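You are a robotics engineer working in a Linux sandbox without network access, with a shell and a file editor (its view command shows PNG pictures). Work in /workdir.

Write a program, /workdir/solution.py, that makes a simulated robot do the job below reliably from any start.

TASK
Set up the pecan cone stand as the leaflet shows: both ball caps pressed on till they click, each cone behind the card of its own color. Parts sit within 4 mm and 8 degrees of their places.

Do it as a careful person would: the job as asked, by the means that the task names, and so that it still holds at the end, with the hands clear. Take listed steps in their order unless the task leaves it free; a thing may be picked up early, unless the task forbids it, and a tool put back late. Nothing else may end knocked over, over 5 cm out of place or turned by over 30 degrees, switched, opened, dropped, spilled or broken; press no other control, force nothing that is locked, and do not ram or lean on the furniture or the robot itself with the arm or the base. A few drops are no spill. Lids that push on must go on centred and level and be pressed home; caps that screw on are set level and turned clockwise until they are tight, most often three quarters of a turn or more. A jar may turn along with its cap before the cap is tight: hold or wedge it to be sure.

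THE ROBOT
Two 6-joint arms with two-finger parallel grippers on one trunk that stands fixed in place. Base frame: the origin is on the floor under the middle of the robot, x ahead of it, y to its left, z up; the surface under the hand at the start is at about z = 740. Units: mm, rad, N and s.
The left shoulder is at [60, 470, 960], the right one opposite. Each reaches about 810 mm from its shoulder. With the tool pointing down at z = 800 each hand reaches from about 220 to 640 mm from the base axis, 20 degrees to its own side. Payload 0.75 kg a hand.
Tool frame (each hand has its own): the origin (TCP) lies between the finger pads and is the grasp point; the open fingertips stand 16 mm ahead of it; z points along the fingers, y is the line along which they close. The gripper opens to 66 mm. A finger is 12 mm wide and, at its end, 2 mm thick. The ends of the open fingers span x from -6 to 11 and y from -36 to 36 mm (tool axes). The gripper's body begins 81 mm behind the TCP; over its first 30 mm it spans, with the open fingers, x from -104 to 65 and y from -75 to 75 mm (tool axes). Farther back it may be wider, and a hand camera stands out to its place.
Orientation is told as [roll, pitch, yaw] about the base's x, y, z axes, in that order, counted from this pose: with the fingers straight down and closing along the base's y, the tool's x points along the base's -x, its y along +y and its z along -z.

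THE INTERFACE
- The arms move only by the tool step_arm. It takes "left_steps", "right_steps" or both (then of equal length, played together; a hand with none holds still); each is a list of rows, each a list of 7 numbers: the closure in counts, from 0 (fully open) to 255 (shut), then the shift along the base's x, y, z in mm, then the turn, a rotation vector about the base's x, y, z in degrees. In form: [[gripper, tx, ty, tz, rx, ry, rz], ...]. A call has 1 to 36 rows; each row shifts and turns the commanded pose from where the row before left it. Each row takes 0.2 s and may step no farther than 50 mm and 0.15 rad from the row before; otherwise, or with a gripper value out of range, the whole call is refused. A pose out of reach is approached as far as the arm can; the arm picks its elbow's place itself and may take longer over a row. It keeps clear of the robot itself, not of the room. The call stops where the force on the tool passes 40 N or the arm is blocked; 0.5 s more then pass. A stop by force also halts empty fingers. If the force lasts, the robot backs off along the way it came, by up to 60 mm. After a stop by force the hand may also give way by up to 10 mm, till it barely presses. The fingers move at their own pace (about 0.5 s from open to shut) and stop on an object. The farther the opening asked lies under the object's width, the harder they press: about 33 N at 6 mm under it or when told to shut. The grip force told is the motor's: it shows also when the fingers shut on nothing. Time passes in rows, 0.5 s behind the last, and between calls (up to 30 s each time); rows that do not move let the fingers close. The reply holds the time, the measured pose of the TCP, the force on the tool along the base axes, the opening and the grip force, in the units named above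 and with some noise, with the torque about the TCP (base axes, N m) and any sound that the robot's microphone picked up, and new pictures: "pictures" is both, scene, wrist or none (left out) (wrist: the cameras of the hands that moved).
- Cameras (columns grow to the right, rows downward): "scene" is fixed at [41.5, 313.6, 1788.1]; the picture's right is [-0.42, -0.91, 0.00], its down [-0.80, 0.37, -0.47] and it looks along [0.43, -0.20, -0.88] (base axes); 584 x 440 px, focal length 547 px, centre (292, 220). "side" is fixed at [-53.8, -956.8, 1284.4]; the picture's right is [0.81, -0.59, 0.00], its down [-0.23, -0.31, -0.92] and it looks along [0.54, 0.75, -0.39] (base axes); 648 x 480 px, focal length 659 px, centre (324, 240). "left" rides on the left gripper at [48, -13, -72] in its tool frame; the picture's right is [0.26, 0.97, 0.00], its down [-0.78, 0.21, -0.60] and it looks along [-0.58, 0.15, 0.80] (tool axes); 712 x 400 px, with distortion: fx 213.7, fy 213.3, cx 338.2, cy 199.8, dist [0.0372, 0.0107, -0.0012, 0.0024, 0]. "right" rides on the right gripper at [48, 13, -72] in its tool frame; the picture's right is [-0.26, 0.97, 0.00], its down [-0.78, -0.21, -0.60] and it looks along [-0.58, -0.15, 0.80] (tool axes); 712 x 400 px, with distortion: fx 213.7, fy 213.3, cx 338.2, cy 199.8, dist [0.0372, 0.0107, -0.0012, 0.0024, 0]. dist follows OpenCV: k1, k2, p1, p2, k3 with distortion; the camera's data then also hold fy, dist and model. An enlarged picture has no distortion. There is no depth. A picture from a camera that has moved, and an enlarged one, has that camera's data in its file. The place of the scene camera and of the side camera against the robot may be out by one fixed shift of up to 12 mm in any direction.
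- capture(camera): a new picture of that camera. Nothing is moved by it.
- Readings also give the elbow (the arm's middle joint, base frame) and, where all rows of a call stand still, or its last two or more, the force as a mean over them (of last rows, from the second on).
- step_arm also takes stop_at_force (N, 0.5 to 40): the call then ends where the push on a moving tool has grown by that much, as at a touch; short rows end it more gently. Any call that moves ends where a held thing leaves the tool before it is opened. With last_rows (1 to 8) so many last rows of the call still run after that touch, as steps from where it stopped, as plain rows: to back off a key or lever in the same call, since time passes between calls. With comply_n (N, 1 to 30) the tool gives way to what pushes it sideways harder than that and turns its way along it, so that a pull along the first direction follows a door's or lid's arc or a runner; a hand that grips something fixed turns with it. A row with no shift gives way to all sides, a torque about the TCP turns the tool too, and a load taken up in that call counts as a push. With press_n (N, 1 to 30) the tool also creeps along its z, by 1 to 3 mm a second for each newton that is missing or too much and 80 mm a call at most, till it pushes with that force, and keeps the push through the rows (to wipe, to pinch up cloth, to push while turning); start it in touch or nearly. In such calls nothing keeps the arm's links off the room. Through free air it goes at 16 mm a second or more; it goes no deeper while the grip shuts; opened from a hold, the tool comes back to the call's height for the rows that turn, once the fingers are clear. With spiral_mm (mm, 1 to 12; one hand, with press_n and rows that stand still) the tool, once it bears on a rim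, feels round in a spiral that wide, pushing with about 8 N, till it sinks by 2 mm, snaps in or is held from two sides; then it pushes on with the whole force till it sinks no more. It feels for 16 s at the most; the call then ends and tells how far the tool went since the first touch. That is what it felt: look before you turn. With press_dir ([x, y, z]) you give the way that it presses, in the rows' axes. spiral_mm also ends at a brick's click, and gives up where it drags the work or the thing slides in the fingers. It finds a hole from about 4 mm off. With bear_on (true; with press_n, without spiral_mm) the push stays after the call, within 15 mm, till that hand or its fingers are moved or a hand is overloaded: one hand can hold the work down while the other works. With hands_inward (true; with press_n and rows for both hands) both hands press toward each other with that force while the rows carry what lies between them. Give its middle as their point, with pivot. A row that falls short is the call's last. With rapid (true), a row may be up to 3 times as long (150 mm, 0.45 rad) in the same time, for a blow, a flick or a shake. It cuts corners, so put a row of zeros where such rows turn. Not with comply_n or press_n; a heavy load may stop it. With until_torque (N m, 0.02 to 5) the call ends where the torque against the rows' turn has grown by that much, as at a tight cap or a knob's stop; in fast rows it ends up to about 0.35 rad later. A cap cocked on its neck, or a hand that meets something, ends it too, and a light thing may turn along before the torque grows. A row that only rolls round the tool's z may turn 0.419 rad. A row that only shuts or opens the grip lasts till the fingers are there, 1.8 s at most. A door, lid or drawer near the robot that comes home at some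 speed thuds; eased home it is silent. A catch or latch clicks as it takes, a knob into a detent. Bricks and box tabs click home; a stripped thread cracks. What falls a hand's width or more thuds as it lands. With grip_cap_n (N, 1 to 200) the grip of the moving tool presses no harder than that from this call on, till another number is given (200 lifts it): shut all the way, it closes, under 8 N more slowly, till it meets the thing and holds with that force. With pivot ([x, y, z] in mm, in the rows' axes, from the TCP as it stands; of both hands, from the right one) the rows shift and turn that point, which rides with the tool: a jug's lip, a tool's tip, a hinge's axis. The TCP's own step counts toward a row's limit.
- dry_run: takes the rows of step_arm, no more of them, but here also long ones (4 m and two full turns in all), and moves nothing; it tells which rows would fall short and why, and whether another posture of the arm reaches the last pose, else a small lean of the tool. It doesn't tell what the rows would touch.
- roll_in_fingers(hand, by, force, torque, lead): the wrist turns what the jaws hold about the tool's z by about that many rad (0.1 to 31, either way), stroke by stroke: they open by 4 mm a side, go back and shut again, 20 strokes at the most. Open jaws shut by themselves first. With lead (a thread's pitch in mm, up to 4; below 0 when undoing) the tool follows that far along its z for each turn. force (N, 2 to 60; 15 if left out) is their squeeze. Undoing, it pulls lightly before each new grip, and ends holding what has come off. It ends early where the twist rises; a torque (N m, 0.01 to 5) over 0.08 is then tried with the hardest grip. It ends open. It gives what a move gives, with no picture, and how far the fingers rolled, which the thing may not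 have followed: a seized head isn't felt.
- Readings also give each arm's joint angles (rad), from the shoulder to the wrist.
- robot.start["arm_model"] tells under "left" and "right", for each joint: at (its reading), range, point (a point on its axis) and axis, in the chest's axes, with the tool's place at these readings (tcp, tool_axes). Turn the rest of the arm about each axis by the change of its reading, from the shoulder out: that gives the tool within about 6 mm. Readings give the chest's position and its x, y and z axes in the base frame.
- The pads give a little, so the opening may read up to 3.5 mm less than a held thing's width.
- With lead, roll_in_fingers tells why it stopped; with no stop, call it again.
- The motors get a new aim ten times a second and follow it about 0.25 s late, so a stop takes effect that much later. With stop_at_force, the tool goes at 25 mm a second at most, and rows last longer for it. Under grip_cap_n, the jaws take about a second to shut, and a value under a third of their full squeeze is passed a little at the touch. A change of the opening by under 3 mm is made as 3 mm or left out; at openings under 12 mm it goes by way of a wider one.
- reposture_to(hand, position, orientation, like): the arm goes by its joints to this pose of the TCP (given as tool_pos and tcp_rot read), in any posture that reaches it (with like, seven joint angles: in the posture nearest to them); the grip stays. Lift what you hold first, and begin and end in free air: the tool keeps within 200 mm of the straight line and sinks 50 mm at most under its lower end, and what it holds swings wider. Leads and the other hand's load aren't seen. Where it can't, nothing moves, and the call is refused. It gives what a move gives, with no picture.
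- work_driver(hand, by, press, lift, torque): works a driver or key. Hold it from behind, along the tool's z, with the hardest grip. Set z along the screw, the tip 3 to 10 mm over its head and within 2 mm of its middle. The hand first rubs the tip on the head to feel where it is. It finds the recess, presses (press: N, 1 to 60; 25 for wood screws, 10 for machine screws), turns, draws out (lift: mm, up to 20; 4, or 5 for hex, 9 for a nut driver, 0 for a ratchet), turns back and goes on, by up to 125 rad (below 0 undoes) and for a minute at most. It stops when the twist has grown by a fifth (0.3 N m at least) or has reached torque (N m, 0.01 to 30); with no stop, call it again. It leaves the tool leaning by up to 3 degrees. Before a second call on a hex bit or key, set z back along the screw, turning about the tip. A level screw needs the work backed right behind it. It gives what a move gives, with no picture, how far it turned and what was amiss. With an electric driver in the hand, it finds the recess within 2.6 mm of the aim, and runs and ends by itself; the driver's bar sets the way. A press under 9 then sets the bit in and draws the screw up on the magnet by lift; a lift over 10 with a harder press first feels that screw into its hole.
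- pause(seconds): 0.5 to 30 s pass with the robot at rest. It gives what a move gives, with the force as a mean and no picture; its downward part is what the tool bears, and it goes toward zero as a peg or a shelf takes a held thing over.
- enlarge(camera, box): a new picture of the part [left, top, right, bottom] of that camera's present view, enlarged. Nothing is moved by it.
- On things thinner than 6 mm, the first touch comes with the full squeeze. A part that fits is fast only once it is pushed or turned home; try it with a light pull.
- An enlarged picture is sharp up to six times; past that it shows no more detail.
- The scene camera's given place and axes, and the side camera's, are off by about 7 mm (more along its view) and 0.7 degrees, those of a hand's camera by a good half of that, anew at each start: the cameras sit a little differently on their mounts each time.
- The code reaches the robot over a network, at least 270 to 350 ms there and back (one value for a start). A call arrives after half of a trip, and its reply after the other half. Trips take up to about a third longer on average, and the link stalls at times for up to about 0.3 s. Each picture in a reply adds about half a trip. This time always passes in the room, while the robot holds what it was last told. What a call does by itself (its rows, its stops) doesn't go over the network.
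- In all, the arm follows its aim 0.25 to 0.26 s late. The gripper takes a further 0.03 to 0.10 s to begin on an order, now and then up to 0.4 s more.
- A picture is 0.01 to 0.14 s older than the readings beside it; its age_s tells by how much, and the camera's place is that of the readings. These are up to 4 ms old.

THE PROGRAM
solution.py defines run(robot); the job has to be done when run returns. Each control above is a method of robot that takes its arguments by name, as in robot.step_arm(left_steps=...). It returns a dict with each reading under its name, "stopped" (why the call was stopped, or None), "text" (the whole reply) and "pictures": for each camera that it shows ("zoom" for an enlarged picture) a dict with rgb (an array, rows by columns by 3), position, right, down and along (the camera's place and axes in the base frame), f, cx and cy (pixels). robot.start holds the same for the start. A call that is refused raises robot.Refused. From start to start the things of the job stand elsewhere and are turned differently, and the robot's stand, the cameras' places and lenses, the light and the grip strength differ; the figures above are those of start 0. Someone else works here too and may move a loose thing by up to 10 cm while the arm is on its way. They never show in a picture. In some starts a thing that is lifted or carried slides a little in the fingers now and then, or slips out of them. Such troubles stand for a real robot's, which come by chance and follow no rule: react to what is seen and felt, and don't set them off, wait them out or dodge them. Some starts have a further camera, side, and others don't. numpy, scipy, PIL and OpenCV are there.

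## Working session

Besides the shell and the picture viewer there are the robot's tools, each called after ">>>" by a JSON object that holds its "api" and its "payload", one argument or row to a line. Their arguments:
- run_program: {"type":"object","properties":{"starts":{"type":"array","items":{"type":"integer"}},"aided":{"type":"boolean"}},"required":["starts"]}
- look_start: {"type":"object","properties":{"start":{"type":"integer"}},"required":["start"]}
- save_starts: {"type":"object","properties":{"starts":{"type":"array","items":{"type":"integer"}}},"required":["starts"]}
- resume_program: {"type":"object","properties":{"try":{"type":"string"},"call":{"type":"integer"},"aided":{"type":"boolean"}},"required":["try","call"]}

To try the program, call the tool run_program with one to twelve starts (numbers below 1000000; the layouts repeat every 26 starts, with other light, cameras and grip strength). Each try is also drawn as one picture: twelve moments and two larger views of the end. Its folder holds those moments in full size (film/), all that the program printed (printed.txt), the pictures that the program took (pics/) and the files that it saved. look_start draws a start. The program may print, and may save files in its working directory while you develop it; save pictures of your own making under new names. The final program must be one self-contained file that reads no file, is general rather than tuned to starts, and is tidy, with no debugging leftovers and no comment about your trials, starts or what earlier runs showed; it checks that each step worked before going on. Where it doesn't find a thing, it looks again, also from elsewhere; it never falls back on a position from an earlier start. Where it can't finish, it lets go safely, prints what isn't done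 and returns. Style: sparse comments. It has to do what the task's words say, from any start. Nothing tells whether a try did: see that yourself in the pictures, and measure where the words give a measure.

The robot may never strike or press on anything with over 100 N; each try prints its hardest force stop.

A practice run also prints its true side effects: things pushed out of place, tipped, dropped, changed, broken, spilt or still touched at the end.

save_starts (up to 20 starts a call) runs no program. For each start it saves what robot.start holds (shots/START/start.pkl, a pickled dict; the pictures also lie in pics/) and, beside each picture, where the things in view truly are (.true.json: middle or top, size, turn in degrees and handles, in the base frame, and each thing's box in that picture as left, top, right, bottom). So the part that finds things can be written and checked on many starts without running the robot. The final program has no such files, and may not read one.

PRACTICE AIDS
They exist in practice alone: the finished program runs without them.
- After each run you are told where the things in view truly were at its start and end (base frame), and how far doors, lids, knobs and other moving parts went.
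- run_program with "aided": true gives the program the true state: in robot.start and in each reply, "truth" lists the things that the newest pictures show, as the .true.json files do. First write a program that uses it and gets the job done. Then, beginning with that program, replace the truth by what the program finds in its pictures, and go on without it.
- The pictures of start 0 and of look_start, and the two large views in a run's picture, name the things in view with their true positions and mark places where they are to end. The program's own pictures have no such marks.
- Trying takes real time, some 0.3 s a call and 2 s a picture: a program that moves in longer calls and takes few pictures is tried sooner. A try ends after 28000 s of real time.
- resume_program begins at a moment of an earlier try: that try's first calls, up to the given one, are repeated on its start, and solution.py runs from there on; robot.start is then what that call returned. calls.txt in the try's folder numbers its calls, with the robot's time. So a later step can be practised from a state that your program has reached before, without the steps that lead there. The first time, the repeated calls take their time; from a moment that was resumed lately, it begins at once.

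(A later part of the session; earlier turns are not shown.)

```bash
cd /workdir && cat src/c_parts.py src/d_vision.py
```

```text
# ---------------------------------------------------------------- the kit

TABLE = 740.0
COLOURS = {"red": -68.0, "green": 0.0, "blue": 68.0}
END, FRONT, BACK = 112.0, -22.0, 50.0
CONE_SLOPE = np.arctan2(24.0 - 1.3, 112.8)


def base_shape():
    s = Shape()
    s.rim(0, 0, 16, 256, 172, 1, 7)
    s.box((-128, 128), (-86, 86), (0, 16))
    for u in (-END, END):
        s.rim(u, 14, 16, 11.2, 129.4, -1)
    for u in COLOURS.values():
        s.rim(u, -72, 16, 57.2, 3, -1)
    return s


def shelf_shape():
    s = Shape()
    s.rim(0, 0, 10, 250, 54, 1, 6)
    s.box((-125, 125), (-27, 27), (0, 10))
    for u, r in ((-END, 4.6), (-68, 16), (0, 16), (68, 16), (END, 4.6)):
        s.ring(np.array([u, 0, 10]), r, -1, Z, True)
    return s


def board_shape():
    s = Shape()
    s.prism([(-64, 0), (64, 0), (64, 110), (6, 110), (6, 82), (-64, 82)], 10, np.array([Y, Z, X]).T)
    s.box((-5, 5), (-64, 64), (0, 82))
    s.box((-5, 5), (6, 64), (0, 110))
    s.peg(0, -36, 82, 104)
    s.peg(0, 36, 110, 132)
    return s


def post_shape():
    s = Shape()
    s.turned(0, 0, 0, 9, 70, 9)
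    s.ring(np.array([0, 0, 70.7]), 8.7, 1)
    s.ring(np.array([0, 0, 0.3]), 8.7, 1, -Z)
    s.peg(0, 0, 71, 85)
    return s


def plate_shape(length, thick, height):
    s = Shape()
    x = length / 2
    s.prism([(-x, 0), (x, 0), (x, height), (-x, height)], thick, np.array([X, Z, -Y]).T)
    s.box((-x, x), (-thick / 2, thick / 2), (0, height))
    return s


def cone_shape():
    s = Shape()
    s.turned(0, 0, 0, 1.3, 112.8, 24.0)
    s.ring(np.array([0, 0, 112.8]), 24.0, 1)
    s.turned(0, 0, 112.8, 22, 122, 9, drawn=False)
    return s


def cap_shape():
    s = Shape()
    s.balls.append((np.array([0, 0, 10.9]), 11.8))
    s.solid(np.array([0, 0, 10.9]) + 11.8 * unit(np.delete(np.mgrid[-1:2, -1:2, -1:2].reshape(3, -1).T, 13, 0)))
    return s


def rack_shape():
    s = Shape()
    s.rim(0, 0, 16, 230, 156, 1, 7)
    s.box((-115, 115), (-78, 78), (0, 16))
    return s


def leaflet_shape():
    s = Shape()
    up, out = rx(rad(-32)) @ Z, rx(rad(-32)) @ -Y
    corners = [np.array([x, 0, 8]) + h * up for x, h in ((-210, 0), (210, 0), (210, 297), (-210, 297))]
    for a, b in zip(corners, np.roll(corners, -1, 0)):
        s.line(a, b, out, unit(np.cross(b - a, out)))
    s.solid(corners + [(x, 160, 0) for x in (-210, 210)])
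    return s


SHAPES = {kind: shape.bound() for kind, shape in {
    "base": base_shape(), "shelf": shelf_shape(), "board": board_shape(), "post": post_shape(),
    "sign": plate_shape(250, 16, 44), "card": plate_shape(56, 2, 40), "cone": cone_shape(), "cap": cap_shape(),
    "rack": rack_shape(), "leaflet": leaflet_shape()}.items()}

# the ways in which things lie on the table, the usual one first, each with the turn (degrees) that changes nothing
UPRIGHT = np.eye(4)
RESTS = {"cone": [(pose(ry(np.pi / 2 - CONE_SLOPE), (-60, 0, 1.3)), 360)], "cap": [(UPRIGHT, 1)],
         "shelf": [(UPRIGHT, 180)], "sign": [(UPRIGHT, 180)], "post": [(UPRIGHT, 1), (pose(ry(np.pi / 2), (-42, 0, 9)), 360)]}


class Thing:
    def __init__(self, kind, paint=None, T=UPRIGHT, shape=None):
        self.kind, self.paint, self.T = kind, paint, T
        self.shape = shape or SHAPES[kind]
        self.rests = RESTS.get(kind, [(UPRIGHT, 360)])
        # what it sits on or in, its place there, and the spread of its pose about that place and a pivot
        self.on, self.seat, self.play, self.pivot = None, None, None, self.shape.middle
        self.blur, self.margin = 0.2, 0.0

    def __str__(self):
        return f"{self.paint} {self.kind}" if self.kind in ("cone", "card") else self.kind

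    def sit(self, on, seat, play, pivot=(0, 0, 0)):
        self.on, self.seat, self.play, self.pivot = on, seat, play, np.array(pivot, float)

    @property
    def middle(self):
        return apply(self.T, self.shape.middle)


def stocked_rack():
    rack = Thing("rack")
    parts = [Thing("board", "white", at(x, 0, 6)) for x in (-92, -42)]
    parts += [Thing("post", "white", at(8, y, 6)) for y in (-42, 42)]
    parts += [Thing("card", paint, at(72, y, 6)) for paint, y in (("blue", -44), ("red", 4), ("green", 52))]
    for part in parts:
        part.sit(rack, part.T, sliding(0.5, 0.4))
    return [rack] + parts


# ---------------------------------------------------------------- vision

BINS = 16


def tone(rgb):
    """Brightness and two hues, on scales that don't depend on the light."""
    L = np.log(rgb + 25)
    return np.stack([L.mean(-1), 1.6 * (L[..., 0] - L[..., 1]), 1.6 * (L[..., 2] - L[..., 1])], -1)


def edge_distances(img):
    """For each direction of brightening, then for either sense, the distance to such an edge in half pixels."""
    F = cv2.GaussianBlur(tone(img), (0, 0), 0.8)
    F = F - 0.7 * cv2.GaussianBlur(F, (0, 0), 4)
    gx, gy = (cv2.Sobel(F, cv2.CV_32F, *d, scale=1 / 8) for d in ((1, 0), (0, 1)))
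    a = 0.5 * np.arctan2(2 * (gx * gy).sum(-1), (gx * gx - gy * gy).sum(-1))
    g = gx * np.cos(a)[..., None] + gy * np.sin(a)[..., None]
    a = a + np.pi * (g[..., 0] < 0)
    size = norm(g, axis=-1)
    low = max(0.008, 2.2 * np.median(size))
    dx, dy = (np.clip(size * f(a) * 10000, -3e4, 3e4).astype(np.int16) for f in (np.cos, np.sin))
    found = cv2.Canny(dx, dy, low * 10000, low * 16000, L2gradient=True) > 0
    rows, cols = np.nonzero(found)
    a = a[found]
    maps = np.empty((BINS + BINS // 2,) + found.shape, np.uint8)
    for k in range(BINS):
        mask = np.ones(found.shape, np.uint8)
        hit = abs(wrap(a - k * 2 * np.pi / BINS)) < rad(21)
        mask[rows[hit], cols[hit]] = 0
        maps[k] = np.minimum(2 * cv2.distanceTransform(mask, cv2.DIST_L2, 3) + 0.5, 255)
    maps[BINS:] = np.minimum(maps[:BINS // 2], maps[BINS // 2:BINS])
    return maps


class Lens:
    """A camera without distortion at the pose T; screens are what stands in its way."""

    def __init__(self, T, f, c, w, h, screens=()):
        self.T, self.f, self.c, self.w, self.h, self.screens = T, f, np.array(c, float), w, h, list(screens)

    @property
    def eye(self):
        return self.T[:3, 3]

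    def project(self, P):
        Q = (P - self.eye) @ self.T[:3, :3]
        depth = np.maximum(Q[..., 2:], 1e-3)
        return self.c + self.f * Q[..., :2] / depth, depth[..., 0]

    def inside(self, uv, margin=3):
        return (uv > margin).all(-1) & (uv < np.array([self.w, self.h]) - 1 - margin).all(-1)

    def slopes(self, P):
        """How the pixels of points move as the points do."""
        Q = (P - self.eye) @ self.T[:3, :3]
        R = self.T[:3, :3].T
        return (R[None, :2] - (Q[:, :2] / Q[:, 2:])[:, :, None] * R[2]) * (self.f / Q[:, 2])[:, None, None]


class View(Lens):
    """An enlarged picture of a camera."""

    def __init__(self, picture, camera=None):
        self.rgb, self.camera = np.asarray(picture["rgb"]), camera
        super().__init__(camera_pose(picture), float(picture["f"]), (picture["cx"] - 0.5, picture["cy"] - 0.5),
                         *self.rgb.shape[1::-1])
        self.smooth = cv2.GaussianBlur(self.rgb.astype(np.float32), (0, 0), 0.7)
        self.grain = float(np.median(norm(np.diff(tone(self.smooth[::5]), axis=1), axis=-1)))
        self.paints, self.doubt = {}, (2.0, 0.3)

    @cached_property
    def distances(self):
        return edge_distances(self.smooth)

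    def painted(self, paint):
        if not self.paints:
            r, g, b = np.moveaxis(np.log(self.smooth + 12), -1, 0)
            light = np.percentile(g[::4, ::4], 75)
            self.paints = {"red": (r - g > 0.62) & (g - b < 0.33 * (r - g)), "green": (g - r > 0.1) & (g - b > 0.2),
                           "blue": (b - r > 0.15) & (b > g), "dark": g < light - 0.5,
                           "white": (r - b < 0.42) & (abs(r - g) < 0.25) & (g > light - 0.6)}
        return self.paints[paint]

    def pixels(self, P):
        """Rows and columns of points, and which of them lie in the picture."""
        uv = self.project(P)[0] + 0.5
        u, v = np.clip(uv[..., 0], 0, self.w - 1), np.clip(uv[..., 1], 0, self.h - 1)
        return v.astype(np.int32), u.astype(np.int32), (u == uv[..., 0]) & (v == uv[..., 1])

    def closeness(self, P, bins, width):
        v, u, shown = self.pixels(P)
        near = (1 / (1 + (np.arange(256) / (2 * width)) ** 2)).astype(np.float32)
        return np.where(shown, near[self.distances[bins, v, u]], 0.25)

    def covered(self, things=()):
        mask = np.zeros((self.h, self.w), np.uint8)
        for thing in self.screens + list(things):
            for corners in thing.shape.corners:
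                uv, depth = self.project(apply(thing.T, corners))
                if depth.min() > 3:
                    cv2.fillConvexPoly(mask, cv2.convexHull(uv.astype(np.int32)), 1)
        return mask > 0


def camera_pose(picture):
    return squared_up(pose(np.column_stack([picture[k] for k in ("right", "down", "along")]), picture["position"]))


def in_sight(eye, P, things):
    clear = np.ones(len(P), bool)
    for thing in things:
        back = inv(thing.T)
        clear &= ~hides(thing.shape, apply(back, eye), apply(back, P), thing.blur)
    return clear


class Trace:
    """The edge points of some things that a view should show; with others None, wherever they fall."""

    def __init__(self, view, things, others=(), pitch=5.0, most=400):
        rows = [np.zeros((0, 11))]
        screens = list(things) if others is None else list({id(t): t for t in (*things, *others, *view.screens)}.values())
        for i, thing in enumerate(things):
            eye = apply(inv(thing.T), view.eye)
            E = thing.shape.seen_from(eye)
            P = apply(thing.T, E[:, :3])
            uv, depth = view.project(P)
            ahead = view.project(P + E[:, 3:6] @ thing.T[:3, :3].T * E[:, 9:10])[0]
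            ok = (view.inside(uv) | (others is None)) & (depth > 15)
            walked = np.cumsum(np.minimum(norm(ahead - uv, axis=1), pitch) * ok) // pitch
            ok &= np.diff(walked, prepend=0) > 0
            E, P = E[ok], P[ok]
            if len(E):
                ok = ~hides(thing.shape, eye, E[:, :3], -0.4) & (P[:, 2] > TABLE - 3)
                ok &= in_sight(view.eye, P, [t for t in screens if t is not thing])
                rows.append(np.c_[E[ok, :9], E[ok, 10], np.full(ok.sum(), i)])
        rows = np.vstack(rows)
        if len(rows) > most:
            rows = rows[np.linspace(0, len(rows) - 1, most).astype(int)]
        self.view, self.things, self.rows = view, list(things), rows
        self.signed, self.owner = rows[:, 9] > 0, rows[:, 10].astype(int)
        self.update()

    def __len__(self):
        return len(self.rows)

    def update(self):
        T = np.array([t.T for t in self.things])[self.owner]
        turn = lambda v: np.einsum("nij,nj->ni", T[:, :3, :3], v)
        self.P = turn(self.rows[:, :3]) + T[:, :3, 3]
        self.uv, self.depth = self.view.project(self.P)
        self.J = self.view.slopes(self.P)
        self.along = unit(np.einsum("nij,nj->ni", self.J, turn(self.rows[:, 3:6])))
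        self.across = self.along[:, ::-1] * [1, -1]
        into = np.einsum("nij,nj->ni", self.J, turn(self.rows[:, 6:9]))
        self.across *= np.where((into * self.across).sum(1) < 0, -1, 1)[:, None]

    def bins(self):
        k = np.round(np.arctan2(self.across[:, 1], self.across[:, 0]) * BINS / (2 * np.pi)).astype(int)
        return np.where(self.signed, k % BINS, BINS + k % (BINS // 2))

    def motion(self, pivot):
        """Shifts across the edges, in pixels, for a twist of the things about pivot."""
        n = np.einsum("ni,nij->nj", self.across, self.J)
        return np.c_[n, np.cross(self.P - pivot, n)]

    def measure(self, reach):
        """Offsets to the edges in the picture, across each edge, and how clear these are."""
        half = int(2 * reach) + 3
        s = np.arange(-half, half + 1) * 0.5
        grid = (self.uv[:, None, None] + self.along[:, None, None] * np.array([-1.5, 0, 1.5])[None, :, None, None]
                + self.across[:, None, None] * s[None, None, :, None]).reshape(-1, len(s), 2).astype(np.float32)
        strip = cv2.remap(self.view.smooth, grid, None, cv2.INTER_LINEAR, borderMode=cv2.BORDER_REPLICATE)
        strip = strip.reshape(len(self), 3, len(s), 3).mean(1)
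        g = (strip[:, 2:] - strip[:, :-2]) / (strip.mean(1, keepdims=True) + 25)
        g = np.stack([g.mean(-1), 1.6 * (g[..., 0] - g[..., 1]), 1.6 * (g[..., 2] - g[..., 1])], -1)
        size = norm(g, axis=-1)
        size *= ~self.signed[:, None] | (g[..., 0] > 0)
        mid, left, right = size[:, 1:-1], size[:, :-2], size[:, 2:]
        peak = (mid > left) & (mid >= right) & (mid > max(0.012, 1.3 * self.view.grain))
        s = s[2:-2]
        k = np.argmax(peak * np.sqrt(np.minimum(mid, 0.1)) * np.exp(-0.5 * (s / (0.6 * reach)) ** 2), 1)
        i = np.arange(len(self))
        mid, left, right = mid[i, k], left[i, k], right[i, k]
        offset = s[k] + 0.25 * (right - left) / np.maximum(2 * mid - left - right, 1e-9) * peak[i, k]
        return offset, peak[i, k] * np.minimum(mid / 0.04, 1)

    def hits(self):
        """How well each point lies on an edge, from 0 to 1."""
        if not len(self):
            return np.zeros(0)
        self.update()
        offset, clear = self.measure(2.5)
        return clear * np.exp(-(offset / 1.5) ** 4)


def support(traces, thing=None):
    """The share of the points that lie on an edge, a little less where they are few."""
    hits = [t.hits()[[thing in (None, t.things[i]) for i in t.owner]] for t in traces if len(t)]
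    hits = np.concatenate(hits + [np.zeros(0)])
    return float(hits.sum() / (len(hits) + 4))


def spread(shift, turn, R=None):
    """The square root of a twist's covariance: mm and degrees along the axes R."""
    L = np.diag(np.r_[np.ones(3) * shift, np.ones(3) * rad(turn)])
    return L if R is None else np.kron(np.eye(2), R) @ L


def sliding(shift, turn):
    return spread((shift, shift, 0), (0, 0, turn))[:, [0, 1, 5]]


class Freedom:
    """Views or things that may move together by the twist L @ z about pivot, with z of unit spread."""

    def __init__(self, members, L, pivot, moved=np.zeros(6)):
        self.members, self.L, self.pivot = list(members), L, np.array(pivot, float)
        self.z = np.linalg.lstsq(L, moved)[0]

    def set(self, z):
        M = twist(self.L @ z, self.pivot) @ inv(twist(self.L @ self.z, self.pivot))
        self.z = np.array(z)
        for member in self.members:
            member.T = M @ member.T

    def moves(self, trace):
        return np.array([t in self.members for t in trace.things], float)[trace.owner] - (trace.view in self.members)

    def motion(self, trace):
        moves = self.moves(trace)
        if not moves.any():
            return np.zeros((len(trace), len(self.z)))
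        return moves[:, None] * trace.motion(self.pivot + (self.L @ self.z)[:3]) @ self.L


def refine(traces, freedoms, reaches=(4, 3, 2, 2)):
    """Moves the freedoms till the edges fit; gives the covariance that is left."""
    traces = [t for t in traces if len(t)]
    cuts = np.cumsum([len(f.z) for f in freedoms])
    H = np.eye(cuts[-1])
    for reach in reaches if traces else ():
        J, r, w = [], [], []
        for trace in traces:
            trace.update()
            offset, clear = trace.measure(reach)
            J.append(np.hstack([f.motion(trace) for f in freedoms]))
            r.append(offset)
            w.append(clear)
        J, r, w = np.vstack(J), np.concatenate(r), np.concatenate(w)
        z = np.concatenate([f.z for f in freedoms])
        step = np.zeros(len(z))
        for scale in (reach * 0.6, reach * 0.4, reach * 0.3):
            weight = w / (1 + ((r - J @ step) / scale) ** 2) ** 2
            H = (J.T * weight) @ J + np.eye(len(z))
            step = np.linalg.solve(H, J.T @ (weight * r) - z)
        for f, part in zip(freedoms, np.split(z + step, cuts[:-1])):
            f.set(part)
    for trace in traces:
        trace.update()
    return np.linalg.inv(H)


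def search(traces, freedom, tries=900):
    """Finds the best fit within the freedom's spread, by a swarm of guesses that narrows down."""
    traces = [t for t in traces if len(t) and freedom.moves(t).any()]
    if not traces:
        return
    total = sum(np.count_nonzero(freedom.moves(t)) for t in traces)
    now = twist(freedom.L @ freedom.z, freedom.pivot)
    sets, J = [], []
    for t in traces:
        t.update()
        pick = np.flatnonzero(freedom.moves(t))
        pick = pick[np.linspace(0, len(pick) - 1, max(1, min(len(pick), 160 * len(pick) // total))).astype(int)]
        sets.append((t.view, t.P[pick], t.bins()[pick]))
        J.append(freedom.motion(t)[pick])
    J = np.vstack(J)
    gain, axes = np.linalg.eigh(J.T @ J / len(J))
    gain = np.sqrt(np.maximum(gain, 1e-12))

    def score(zs, width):
        xi = zs @ freedom.L.T
        R, shift = Rotation.from_rotvec(xi[:, 3:]).as_matrix(), xi[:, None, :3]
        fit = 0
        for view, P, bins in sets:
            if view in freedom.members:
                Q = apply(now, (P - freedom.pivot - shift) @ R + freedom.pivot)
            else:
                Q = (apply(inv(now), P) - freedom.pivot) @ R.transpose(0, 2, 1) + shift + freedom.pivot
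            fit = fit + view.closeness(Q, bins, width).sum(1)
        return fit / len(J) - 0.004 * (zs * zs).sum(1)

    rng = np.random.default_rng(1)
    zs = np.vstack([freedom.z, freedom.z + rng.normal(size=(2 * tries, len(gain)))])
    width = max(gain.max() / 3.5, 2.0)
    while True:
        best = zs[np.argsort(-score(zs, width))[:tries // 30]]
        if width < 1.6:
            break
        jitter = rng.normal(size=(30 * len(best), len(gain))) * np.minimum(0.6 * width / gain, 0.5) @ axes.T
        zs = np.vstack([best, np.repeat(best, 30, 0) + jitter])
        width *= 0.7
    freedom.set(best[0])


def put(group, T):
    """Moves things together, so that the first comes to T."""
    M = T @ inv(group[0].T)
    for thing in group:
        thing.T = squared_up(M @ thing.T)


def paint_share(traces, thing):
    """How much of what lies just within the thing's edges has its colour."""
    shares = [np.zeros(0)]
    for t in traces:
        if len(t) and thing in t.things:
            inset = np.maximum(0.2 * thing.shape.box_half.min() * t.view.f / t.depth, 2.5)[:, None]
            u, v = (t.uv + inset * t.across + 0.5)[t.owner == t.things.index(thing)].astype(int).T
            shares.append(t.view.painted(thing.paint)[np.clip(v, 0, t.view.h - 1), np.clip(u, 0, t.view.w - 1)])
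    shares = np.concatenate(shares)
    return float(shares.sum() / (len(shares) + 1))


def quality(traces, thing):
    """How sure it is, from 0 to 1, that the thing and those traced with it lie where they are put."""
    if thing.paint in (None, "white"):
        return support(traces)
    return support(traces) * min(1, paint_share(traces, thing) / 0.55)


def likely_places(view, group, rest, period, centre, size, others):
    """Poses on the table at which the edges of a group of things might lie, the likeliest first."""
    root = group[0]
    step = 3 if root.shape.radius < 80 else 6
    grid = np.mgrid[-size[0]:size[0] + 1:step, -size[1]:size[1] + 1:step].transpose(1, 2, 0) + centre[:2]
    covered = view.covered(others)
    height = TABLE + apply(rest, root.shape.middle)[2]
    v, u, shown = view.pixels(np.dstack([grid, np.full(grid.shape[:2], height)]))
    if root.paint:
        shown &= cv2.blur((view.painted(root.paint) & ~covered).astype(np.float32), (5, 5))[v, u] > 0.3
    if not shown.any():
        return []
    centre = grid[shown].mean(0)
    rows, cols = (np.flatnonzero(shown.any(axis)) for axis in (1, 0))
    grid, shown = (a[rows[0]:rows[-1] + 1, cols[0]:cols[-1] + 1] for a in (grid, shown))
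    width = 0.7 * step * view.f / norm(np.r_[centre, TABLE] - view.eye)
    near = (255 / (1 + (np.arange(256) / (2 * width)) ** 2)).astype(np.uint8)[view.distances]
    near[:, covered] = 64
    K = np.array([[view.f, 0, view.c[0]], [0, view.f, view.c[1]], [0, 0, 1]]) @ view.T[:3, :3].T
    onto_grid = step * K[:, [1, 0, 2]]
    yaws = rad(np.arange(0, period, 5))
    fits = np.zeros((len(yaws),) + shown.shape, np.float32)
    for fit, yaw in zip(fits, yaws):
        put(group, at(*centre, TABLE, yaw) @ rest)
        trace = Trace(view, group, None, pitch=3, most=70)
        for P, k in zip(trace.P + np.r_[grid[0, 0] - centre, 0] - view.eye, trace.bins()):
            onto_grid[:, 2] = K @ P
            fit += cv2.warpPerspective(near[k], onto_grid, shown.shape[::-1],
                                       flags=cv2.WARP_INVERSE_MAP | cv2.INTER_NEAREST, borderValue=64)
        fit *= shown / (255 * max(len(trace), 1))
    places = []
    while len(places) < 7 and fits.max() > 0.36:
        i, *cell = np.unravel_index(fits.argmax(), fits.shape)
        places.append(at(*grid[tuple(cell)], TABLE, yaws[i]) @ rest)
        fits[(abs(wrap(yaws - yaws[i])) < 0.4)[:, None, None] & (norm(grid - grid[tuple(cell)], axis=2) < 18)] = 0
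    return places


def rate(views, group, T, others):
    """Fits a group of things to the views, sliding it from the pose T; gives how sure that is, and the pose."""
    put(group, T)
    root, before = group[0], [view.T for view in views]
    freedoms = [Freedom(group, sliding(5, 4), root.middle)]
    for view in views:
        ray = turn_onto(Z, unit(root.middle - view.eye))
        freedoms.append(Freedom([view], spread((0.7, 0.7, view.doubt[0]), view.doubt[1], ray), root.middle))
    for reaches in ((6, 4, 3), (3, 2)):
        traces = [Trace(view, group, others, most=150) for view in views]
        refine(traces, freedoms, reaches)
    sure = quality(traces, root) * min(1, 0.45 + share_shown(views, group, others))
    for view, T in zip(views, before):
        view.T = T
    return sure, root.T


def share_shown(views, group, others):
    """How much of a group of things the best of the views shows."""
    count = lambda view, screens: len(Trace(view, group, screens, most=9999))
    return max(count(view, others) / max(count(view, None), 20) for view in views)


def overlaps(a, b):
    cores = (apply(inv(other.T) @ one.T, 0.6 * one.shape.wires + 0.4 * one.shape.middle) for one, other in ((a, b), (b, a)))
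    return any(depth_in(other.shape, core).max() > 1 for other, core in zip((b, a), cores))


def detect(views, group, centre, size, others):
    """The best fit of a group of things that rests somewhere in an area of the table: how sure it is, and the pose."""
    root, before = group[0], group[0].T
    places = ((view, T) for view in views for rest in root.rests
              for T in likely_places(view, group, *rest, np.array(centre, float), size, others))
    best = 0.0, before
    for view, T in places:
        sure, T = rate([view], group, T, others)
        if sure > max(0.55, best[0] - 0.05) and not any(overlaps(root, other) for other in others):
            best = max(best, rate(views, group, T, others), key=lambda fit: fit[0])
        if best[0] > 0.88:
            break
    put(group, before)
    return best
```

```bash
cd /workdir && cat src/e_arm.py src/f_sight.py
```

```text
# ---------------------------------------------------------------- arms

UPPER, FORE, HAND, BEND = 305.94, 300.0, 199.7, 0.1974
LOW, HIGH = np.array([[-2.0, -1.5, 0.42, -2.7, 0.2, -2.98], [2.0, 1.17, 2.9, 2.7, 2.14, 2.98]])
SWEEP = np.array([550, 550, 450, 220, 220, 150])
SIDES = {"left": -1.0, "right": 1.0}
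TIP, OPEN = np.array([3.5, 0.0, 16.0]), 66.0

# how far each joint trails its aim (rad): by the weights' levers, by torque (N m), by friction, which grows with the load
SAG = np.array([[0, 0, 0, 0], [-45, -35, -6.4, -0.4], [0, -32.5, -25.5, -12.8],
                [0, 0, -43.4, 5.9], [0, 0, -17.4, -2.5], [0, 0, 0, 6.8]]) / 1000
SOFTNESS = 1 / np.array([60.0, 265, 227, 56, 150, 56])
FRICTION, FRICTION_GROWTH = np.array([2.1, 2, 3.3, 1.4, 2.5, 2.3]) / 1000, np.array([0, 0.62, 0.51, 0, 0, 0])
# how far a joint goes before its friction is taken to have turned, and before it trails steadily
REVERSAL, RUN_UP = np.array([[3, 0.7, 1.5, 4, 3, 4], [9, 8, 24, 8, 12, 8]]) / 1000

# spread of what calibration finds: joint offsets, flex of shoulder and elbow, the camera's mount, height
ERRORS = np.r_[rad([1.5, 1, 1, 3, 2, 3]), 0.01, 0.01, 4, 4, 6, rad([0.4, 0.4, 0.4]), 2]


def shoulder(side):
    return np.array([60.0, -470.0 * side, 960.0])


def chain(side, q):
    """The tool's pose, the joints' axes, a point on each, and the frames of upper arm and forearm."""
    waist = rz(side * q[0])
    upper, fore = waist @ ry(q[1] + BEND), waist @ ry(q[1] + q[2])
    rolled = fore @ rz(side * q[3])
    R = rolled @ ry(q[4]) @ rz(side * q[5])
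    top = shoulder(side)
    elbow = top + upper[:, 2] * UPPER
    wrist = elbow + fore[:, 2] * FORE
    axes = np.array([side * Z, waist[:, 1], waist[:, 1], side * fore[:, 2], rolled[:, 1], side * R[:, 2]])
    points = np.array([top, top, elbow, wrist, wrist, wrist])
    return pose(R, wrist + R[:, 2] * HAND), axes, points, (pose(upper, top), pose(rolled, elbow))


def forward(side, q):
    return chain(side, q)[0]


def jacobian(side, q, pivot):
    _, axes, points, _ = chain(side, q)
    return np.vstack([np.cross(axes, pivot - points).T, axes.T])


def inverse(side, T):
    """Joint angles for one or many poses, with the elbow up and the wrist bent forward; straight if out of reach."""
    x, y, z = np.moveaxis(T[..., :3, 3] - HAND * T[..., :3, 2] - shoulder(side), -1, 0)
    d = np.clip(np.sqrt(x * x + y * y + z * z), 100, UPPER + FORE - 0.01)
    heading, pitch = np.arctan2(y, x), np.arctan2(np.hypot(x, y), z)
    q1 = pitch - np.arccos((UPPER ** 2 + d * d - FORE ** 2) / (2 * UPPER * d)) - BEND
    pitch = pitch + np.arccos((FORE ** 2 + d * d - UPPER ** 2) / (2 * FORE * d))
    c, s, cp, sp = (f(a)[..., None] for a in (heading, pitch) for f in (np.cos, np.sin))
    ahead, across, up = c * T[..., 0, :3] + s * T[..., 1, :3], c * T[..., 1, :3] - s * T[..., 0, :3], T[..., 2, :3]
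    under, along = cp * ahead - sp * up, sp * ahead + cp * up
    return np.stack([side * heading, q1, pitch - q1, side * np.arctan2(across[..., 2], under[..., 2]),
                     np.arccos(np.clip(along[..., 2], -1, 1)), side * np.arctan2(along[..., 1], -along[..., 0])], -1)


def levers(side, q):
    """For each joint, the levers (m) of weights at elbow, wrist, along the tool and beside it."""
    T, axes, points, _ = chain(side, q)
    arms = np.array([points[2] - points[1], points[3] - points[2], 200 * T[:3, 2], 200 * T[:3, 0]])
    carried = np.arange(6)[:, None] <= [1, 2, 5, 5]
    return axes @ np.cross(Z, arms).T * carried / 1000


def body(margin, blur, *solids, pitch=6.0):
    """A thing without edges to look for, given by convex solids and the room to be kept round it."""
    shape = Shape()
    for corners in solids:
        shape.solid(corners)
    thing = Thing("body", shape=shape.bound(pitch))
    thing.margin, thing.blur = margin, blur
    return thing


def slices(*levels):
    return [(x, y, z) for xs, ys, zs in levels for x in xs for y in ys for z in zs]


def arm_bodies(side):
    """Two fingers, hand, forearm and upper arm."""
    fingers = []
    for s in (1, -1):
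        tip, pad = ((-1.5, 8.5), (0, 2 * s), [16]), ((-7, 11.5), (1.5 * s, 8 * s), [0])
        neck, root = ((-21, 19), (5 * s, 22 * s), [-38]), ((-22, 26), (6 * s, 29 * s), (-52, -81))
        fingers.append(body(1.0, 1.5, slices(tip, pad, neck), slices(neck, root), pitch=3.0))
    hand = body(4.0, 3.0, slices(((-24, 24), (-75, 75), (-108, -81))), slices(((-33, 33), (-38, 38), (-215, -95))),
                slices(((36, 64), (13 * side - 13, 13 * side + 13), (-96, -66))),
                slices(((-100, -56), (-23, 23), [-92]), ((-106, -30), (-23, 23), [-112]), ((-70, -30), (-23, 23), [-138])))
    fore = body(12.0, 8.0, slices(((-25, 25), (-25, 25), (0, 190))), slices(((-28, 28), (-38, 38), (190, 325))), pitch=15.0)
    upper = body(15.0, 10.0, slices(((-85, 30), (-40, 40), (0, 335))), pitch=25.0)
    return fingers + [hand, fore, upper]


class Trouble(Exception):
    """A step didn't go as planned; the thing at hand is then looked for and taken up anew."""


class Arm:
    """One arm. Its true pose T is its reading, put right by the calibration and by the last look."""

    def __init__(self, robot, name):
        self.robot, self.name, self.side = robot, name, SIDES[name]
        self.errors, self.bias = np.zeros(len(ERRORS)), np.zeros(6)
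        self.bodies, self.ghosts = arm_bodies(self.side), arm_bodies(self.side)
        self.closure, self.snapped = 0, False
        # the thing in the fingers, its pose in the tool's frame, and the opening below which it has left them
        self.held, self.grip, self.least_width = None, None, 0.0
        # for each joint: what it trails beyond the model when it goes back and forth, and the way it last went
        self.trail, self.way = np.zeros((2, 6)), np.zeros(6)
        self.note(robot.start)
        self.mount = inv(forward(self.side, self.q)) @ camera_pose(robot.start["pictures"][name])
        self.aim, self.aim_known = forward(self.side, self.q), False

    def note(self, reply):
        roll, pitch, yaw = reply[self.name + "_tcp_rot"]
        self.width = reply[self.name + "_gripper_width"]
        self.stand_at(pose(rz(yaw) @ ry(pitch) @ rx(roll) @ DOWN, reply[self.name + "_tool_pos"]))

    def stand_at(self, reading):
        self.q = inverse(self.side, reading)
        self.update()

    def update(self):
        self.T = self.place(self.bodies, self.q, self.width)
        if self.held:
            self.held.T = self.T @ self.grip

    def flexed(self, q, errors):
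        q = q + errors[:6]
        q[1:3] += errors[6:8] * (levers(self.side, q)[1:3, :2].sum(1) - [0.4, 0.25]) / 0.25
        return q

    def place(self, bodies, q, width):
        """Puts the bodies where the arm is at these readings; gives the tool's pose."""
        T, _, _, (upper, fore) = chain(self.side, self.flexed(q, self.errors))
        T = twist(self.bias + np.r_[0, 0, self.errors[14], 0, 0, 0], T[:3, 3]) @ T
        for thing, frame in zip(bodies, (T @ at(y=width / 2), T @ at(y=-width / 2), T, fore, upper)):
            thing.T = frame
        return T

    def camera_on(self, T, errors):
        return T @ twist(errors[8:14], self.mount[:3, 3]) @ self.mount

    def camera_at(self, q, errors):
        return self.camera_on(at(z=errors[14]) @ forward(self.side, self.flexed(q, errors)), errors)

    def solve(self, T):
        """The readings at which the tool is truly at T, or None."""
        q = inverse(self.side, twist(-self.bias - np.r_[0, 0, self.errors[14], 0, 0, 0], T[:3, 3]) @ T)
        if q[2] < BEND + 0.05:
            return None
        q -= self.errors[:6]
        q -= self.flexed(q, self.errors) - q - self.errors[:6]
        return q if (q > LOW).all() and (q < HIGH).all() else None

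    def aim_for(self, q, force=np.zeros(3)):
        torque = jacobian(self.side, q, forward(self.side, q)[:3, 3])[:3].T @ force / 1000
        sag = (levers(self.side, q) * SAG).sum(1) + SOFTNESS * torque
        back, forth = self.trail
        return q + sag + self.way * (FRICTION + FRICTION_GROWTH * abs(sag)) + back + (forth - back) * (1 + self.way) / 2

    def play(self, aims):
        """Sends joint aims as rows of the tool's pose."""
        self.snapped = False
        for first in range(0, len(aims), 36):
            rows = []
            for q in aims[first:first + 36]:
                T = forward(self.side, q)
                step = np.r_[T[:3, 3] - self.aim[:3, 3], deg(rotvec(T[:3, :3] @ self.aim[:3, :3].T))]
                step /= max(1, norm(step[:3]) / 49, norm(step[3:]) / 8.5)
                rows.append([self.closure, *step.tolist()])
                self.aim = pose(rot(rad(step[3:])) @ self.aim[:3, :3], self.aim[:3, 3] + step[:3])
            self.send(rows)

    def send(self, rows, **options):
        reply = self.robot.step_arm(**{self.name + "_steps": rows}, **options)
        self.note(reply)
        self.snapped |= bool(re.search("heard:.*(snap|click)", reply["text"]))
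        if reply["stopped"]:
            self.aim, self.aim_known = forward(self.side, self.q), False
            if "left the tool" in reply["stopped"]:
                self.least_width = np.inf
        if self.has_dropped:
            raise Trouble(f"the {self.held} slipped out of the {self.name} hand")
        if reply["stopped"]:
            raise Trouble(f"the {self.name} arm was stopped")

    @property
    def has_dropped(self):
        return self.held is not None and self.width < self.least_width

    def reset_aim(self):
        """Tells the robot outright where to aim; in free air only."""
        self.way[:] = 0
        self.aim = forward(self.side, self.aim_for(self.q))
        angles = Rotation.from_matrix(self.aim[:3, :3] @ DOWN).as_euler("xyz")
        self.note(self.robot.reposture_to(hand=self.name, position=self.aim[:3, 3].tolist(), orientation=angles.tolist()))
        self.aim_known = True

    def follow(self, path, learn=0.0):
        """Runs through joint readings, and learns that share of what the joints still lack at the end."""
        aims, before = [], self.q
        for q in path:
            self.way = np.clip(self.way + (q - before) / REVERSAL, -1, 1)
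            aims.append(self.aim_for(q))
            before = q
        self.play(aims + aims[-1:])
        shares = learn * (0.65 + 0.35 * np.outer([-1, 1], self.way))
        self.trail = np.clip(self.trail + shares * (path[-1] - self.q), -0.012, 0.012)

    def sweep(self, route, speed=38.0):
        """Goes through joint readings, by straight lines in the joints' space."""
        path = []
        for a, b in zip(route, route[1:]):
            rows = max(norm((b - a) * SWEEP), 315 * norm(b - a)) / speed
            if rows > 0.05:
                path += [a + (b - a) * t for t in eased(rows)]
        self.follow(path or route[-1:], 0.25)

    def straight(self, A, B, speed):
        """Joint readings along the line from A to B at speed mm a row, or None beyond the reach."""
        xi = untwist(B @ inv(A), A[:3, 3])
        path = [self.solve(between(A, B, t)) for t in eased(max(norm(xi[:3]), 300 * norm(xi[3:])) / speed)]
        if any(q is None for q in path) or abs(np.diff([path[0]] + path, axis=0)).max() > 1:
            return None
        return path

    def move(self, *poses, speed=15.0):
        paths = [self.straight(A, B, speed) for A, B in zip((self.T,) + poses, poses)]
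        if None in paths:
            raise Trouble(f"out of the {self.name} arm's reach")
        self.follow(sum(paths, []))

    def descend(self, T, learn):
        """Comes down to T in free air. Each joint takes a run-up, so that its friction is the same each time."""
        up, top, q = (self.solve(goal) for goal in (raised(self.T, 5), raised(T, 11), T))
        if up is None or top is None or q is None:
            raise Trouble(f"out of the {self.name} arm's reach")
        way = np.where(q - top > -0.2 * RUN_UP, 1, -1)
        top = q - way * np.maximum(abs(q - top), RUN_UP)
        there = [up + (top - up) * t for t in eased(norm((top - up) * SWEEP) / 14 + 0.01)]
        self.follow([up] + there + [top + (q - top) * t for t in (0, 0, 0.3, 0.6, 0.85, 1)], learn)

    def push(self, *forces):
        """Bears down where the tool stands, with one force (N) after the other."""
        self.way = np.sign(np.linalg.solve(jacobian(self.side, self.q, self.T[:3, 3]), -np.eye(6)[2])) * [0, 1, 1, 0, 0, 0]
        self.play([self.aim_for(self.q, -force * Z) for force in forces])

    def hold(self, thing, grip):
        """Takes it that the thing sits in the fingers at grip, but may have slid along the pads."""
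        self.held, self.grip, tool = thing, grip, inv(grip)
        thing.sit(self, grip, spread((1.0, 0.4, 1.0), (0.7, 1.5, 0.5), tool[:3, :3]), apply(tool, TIP))
        self.update()

    def miss(self, T, points):
        """How far points that ride with the tool are from where they would be with the tool at T."""
        return apply(T, points) - apply(self.T, points)

    def set_fingers(self, width, force=200):
        self.closure = int(np.clip(round((OPEN - width) / 0.2588), 0, 255))
        self.send([[self.closure, 0, 0, 0, 0, 0, 0]] * (3 if force > 100 else 7), grip_cap_n=force)


def eased(rows):
    """Shares of a way of so many full rows, with a gentle start and end."""
    n = int(np.ceil(rows)) + (2 if rows > 1 else 0)
    steps = np.minimum(np.minimum(np.arange(n) + 1, n - np.arange(n) - 0.3) / 2.2, 1) if n > 1 else np.ones(1)
    return np.cumsum(steps) / steps.sum()


# ---------------------------------------------------------------- what is where

KIT = (("base", None, 1), ("shelf", None, 2), ("sign", "dark", 1), ("cone", "red", 2), ("cone", "green", 2),
       ("cone", "blue", 2), ("cap", "red", 2), ("leaflet", "white", 1))
WORK_MIDDLE, WORK_HALF = np.array([520.0, 0.0, TABLE]), np.array([330.0, 520.0])


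def round_about(centre, half, height=0.0):
    """The corners of a box that stands on centre."""
    half = half * np.ones(2)
    return np.array(slices(((-half[0], half[0]), (-half[1], half[1]), (0, height)))) + centre


class Calibration:
    """The errors of an arm, as a freedom of the views of its camera."""

    def __init__(self, arm):
        self.arm, self.z, self.readings = arm, np.zeros(len(ERRORS)), {}

    def set(self, z):
        for view, q in self.readings.items():
            view.T = squared_up(self.arm.camera_at(q, z * ERRORS) @ inv(self.arm.camera_at(q, self.z * ERRORS)) @ view.T)
        self.z, self.arm.errors = z, z * ERRORS
        self.arm.update()

    def slopes(self, q):
        T = self.arm.camera_at(q, self.z * ERRORS)
        moved = (self.arm.camera_at(q, (self.z + d) * ERRORS) for d in np.eye(len(ERRORS)) * 1e-3)
        return np.array([untwist(M @ inv(T), T[:3, 3]) for M in moved]).T * 1e3

    def motion(self, trace):
        if trace.view not in self.readings:
            return np.zeros((len(trace), len(ERRORS)))
        return -trace.motion(trace.view.eye) @ self.slopes(self.readings[trace.view])


class Scene:
    """The things on the table and the cameras that keep track of them."""

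    def __init__(self, robot):
        self.robot, self.things, self.edge = robot, [], None
        # each thing that has yet to be found, with those that sit on it
        self.lost = [stocked_rack()] + [[Thing(kind, paint)] for kind, paint, count in KIT for _ in range(count)]
        self.arms = {name: Arm(robot, name) for name in SIDES}
        self.lenses = {name: View(picture) for name, picture in robot.start["pictures"].items()}
        self.fixed = {name: lens.T for name, lens in self.lenses.items() if name not in SIDES}

    def all(self, kind, paint=None):
        return [t for t in self.things if t.kind == kind and paint in (None, t.paint)]

    def family(self, thing):
        return [thing] + [member for t in self.things if t.on is thing for member in self.family(t)]

    def screens(self):
        return [part for arm in self.arms.values() for part in arm.bodies]

    def lens(self, camera):
        arm, like = self.arms.get(camera), self.lenses[camera]
        T = arm.camera_on(arm.T, arm.errors) if arm else self.fixed[camera]
        return Lens(T, like.f, like.c, like.w, like.h, self.screens())

    def snap(self, camera, P):
        """A picture of the camera, enlarged to hold the points P."""
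        lens = self.lens(camera)
        size = np.array([lens.w, lens.h])
        uv = np.clip(lens.project(np.asarray(P))[0], 0, size)
        half = size / 2 * np.clip((np.ptp(uv, axis=0) / size).max(), 1 / 6, 1)
        middle = np.clip((uv.min(0) + uv.max(0)) / 2, half, size - half)
        box = np.r_[middle - half, middle + half].round().astype(int).tolist()
        view = View(self.robot.enlarge(camera=camera, box=box)["pictures"]["zoom"], camera)
        if camera in self.arms:
            self.arms[camera].stand_at(view.T @ inv(self.arms[camera].mount))
        view.T, view.screens = self.lens(camera).T, [copy(part) for part in self.screens()]
        return view

    def lose(self, thing):
        group = self.family(thing)
        self.things, thing.on = [t for t in self.things if t not in group], None
        self.lost.append(group)

    def gather(self, views, centre=WORK_MIDDLE, half=WORK_HALF):
        """Adds those of the lost things that show in the views."""
        for group in list(self.lost):
            sure, T = detect(views, group, centre, half, self.things)
            if sure > 0.68:
                put(group, T)
                self.lost.remove(group)
                self.things += group

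    def review(self, views, sought=None):
        """Looks anew for the things that the views should show and hardly do; gives those that have moved or gone."""
        changed = []
        for thing in sorted(self.things, key=lambda t: t.on is not None):
            if thing not in self.things or thing.kind == "leaflet" or isinstance(thing.on, Arm):
                continue
            group, before, middle = self.family(thing), thing.T, thing.middle
            others = [t for t in self.things if t not in group]
            sure = quality([Trace(view, group, others, most=150) for view in views], thing)
            if sure > (0.93 if thing is sought else 0.6) or share_shown(views, group, others) < 0.3:
                continue
            near, T = rate(views, group, before, others)
            shifted = thing.on is None and norm(thing.middle - middle) > 4 and near > max(sure + 0.1, 0.68)
            far, S = detect(views, group, middle, (140, 140), others)
            if far > max(near + 0.04, 0.68):
                put(group, S)
                thing.on = None
            elif not shifted:
                put(group, before)
                if max(sure, near) > 0.3 or thing.on is not None:
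                    continue
                self.lose(thing)
            changed.append(thing)
        return changed

    def find_edge(self, views):
        """Where the table ends on the robot's side."""
        xs = np.arange(360.0, 150, -3)
        P = np.array([[(x, y, TABLE) for y in range(-400, 500, 20)] for x in xs])
        drops = []
        for view in views:
            v, u, shown = view.pixels(P)
            light = np.where(shown & ~view.covered(self.things)[v, u], tone(view.smooth[v, u])[..., 0], np.nan)
            drops.append(light[:-4] - light[4:])
        drops = np.hstack(drops)
        steep = ((drops > 0.15).sum(1) > 0.6 * np.isfinite(drops).sum(1) + 3)
        nearest = min(apply(t.T, t.shape.wires)[:, 0].min() for t in self.things)
        self.edge = min(xs[4:][steep].max() + 3, nearest) if steep.any() else nearest

    def freedom(self, thing, scale):
        if thing.on is None:
            return Freedom(self.family(thing), sliding(0.6, 0.35) * scale, thing.middle)
        home = thing.on.T @ thing.seat
        pivot = apply(home, thing.pivot)
        L = np.kron(np.eye(2), home[:3, :3]) @ thing.play * scale
        return Freedom(self.family(thing), L, pivot, untwist(thing.T @ inv(home), pivot))

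    def look(self, cameras, P, focus):
        """Fits all that shows round the points P to new pictures.

        focus tells for some things how many times their usual play they may be off; gives how sure each of them is."""
        return self.fit([self.snap(camera, P) for camera in cameras], focus)

    def fit(self, views, focus):
        movable = views + self.things + [part for view in views for part in view.screens]
        before = [m.T for m in movable]
        groups = [[t for t in self.family(thing) if t is thing or t not in focus] for thing in focus]
        groups.append([t for t in self.things if not any(t in group for group in groups)])
        best = None
        for wide in (False, True):
            for m, T in zip(movable, before):
                m.T = T
            arms = {}
            for name, arm in self.arms.items():
                riding = [m for v in views if v.camera == name for m in (v, *v.screens)] + [arm.held] * bool(arm.held)
                if riding:
                    arms[arm] = Freedom(riding, spread(1.2, 0.3) * (1 + wide), arm.T[:3, 3] - arm.bias[:3], arm.bias)
            cameras = [Freedom([v], spread(0.6, 0.05), next(iter(focus)).middle) for v in views if v.camera in self.fixed]
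            own = {thing: self.freedom(thing, focus.get(thing, 1)) for thing in self.things}
            traced = lambda: [[Trace(v, group, self.things, most=300) for v in views] for group in groups if group]
            traces = traced()
            if wide:
                for freedom in arms.values():
                    marks = [t for t in traces[-1] if t.view in freedom.members and len(t) > 80]
                    search(marks, freedom)
                for thing, some in zip(focus, traces):
                    search(some, own[thing])
                traces = traced()
            freedoms = [*arms.values(), *cameras, *own.values()]
            refine(sum(traces, []), freedoms, (5, 4, 3))
            traces = traced()
            refine(sum(traces, []), freedoms, (2, 2))
            sure = [quality(some, thing) for thing, some in zip(focus, traces)]
            merit = np.mean(sure) + 0.5 * support(traces[-1]) - 0.03 * wide
            if best is None or merit > best[0]:
                best = merit, sure, [m.T for m in movable], {arm: f.L @ f.z for arm, f in arms.items()}
            if min(sure) > 0.8:
                break
        _, sure, poses, biases = best
        for m, T in zip(movable, poses):
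            m.T = squared_up(T)
        for arm, bias in biases.items():
            arm.bias = bias
            if arm.held:
                arm.grip = squared_up(inv(arm.place(arm.bodies, arm.q, arm.width)) @ arm.held.T)
            arm.update()
        return sure
```

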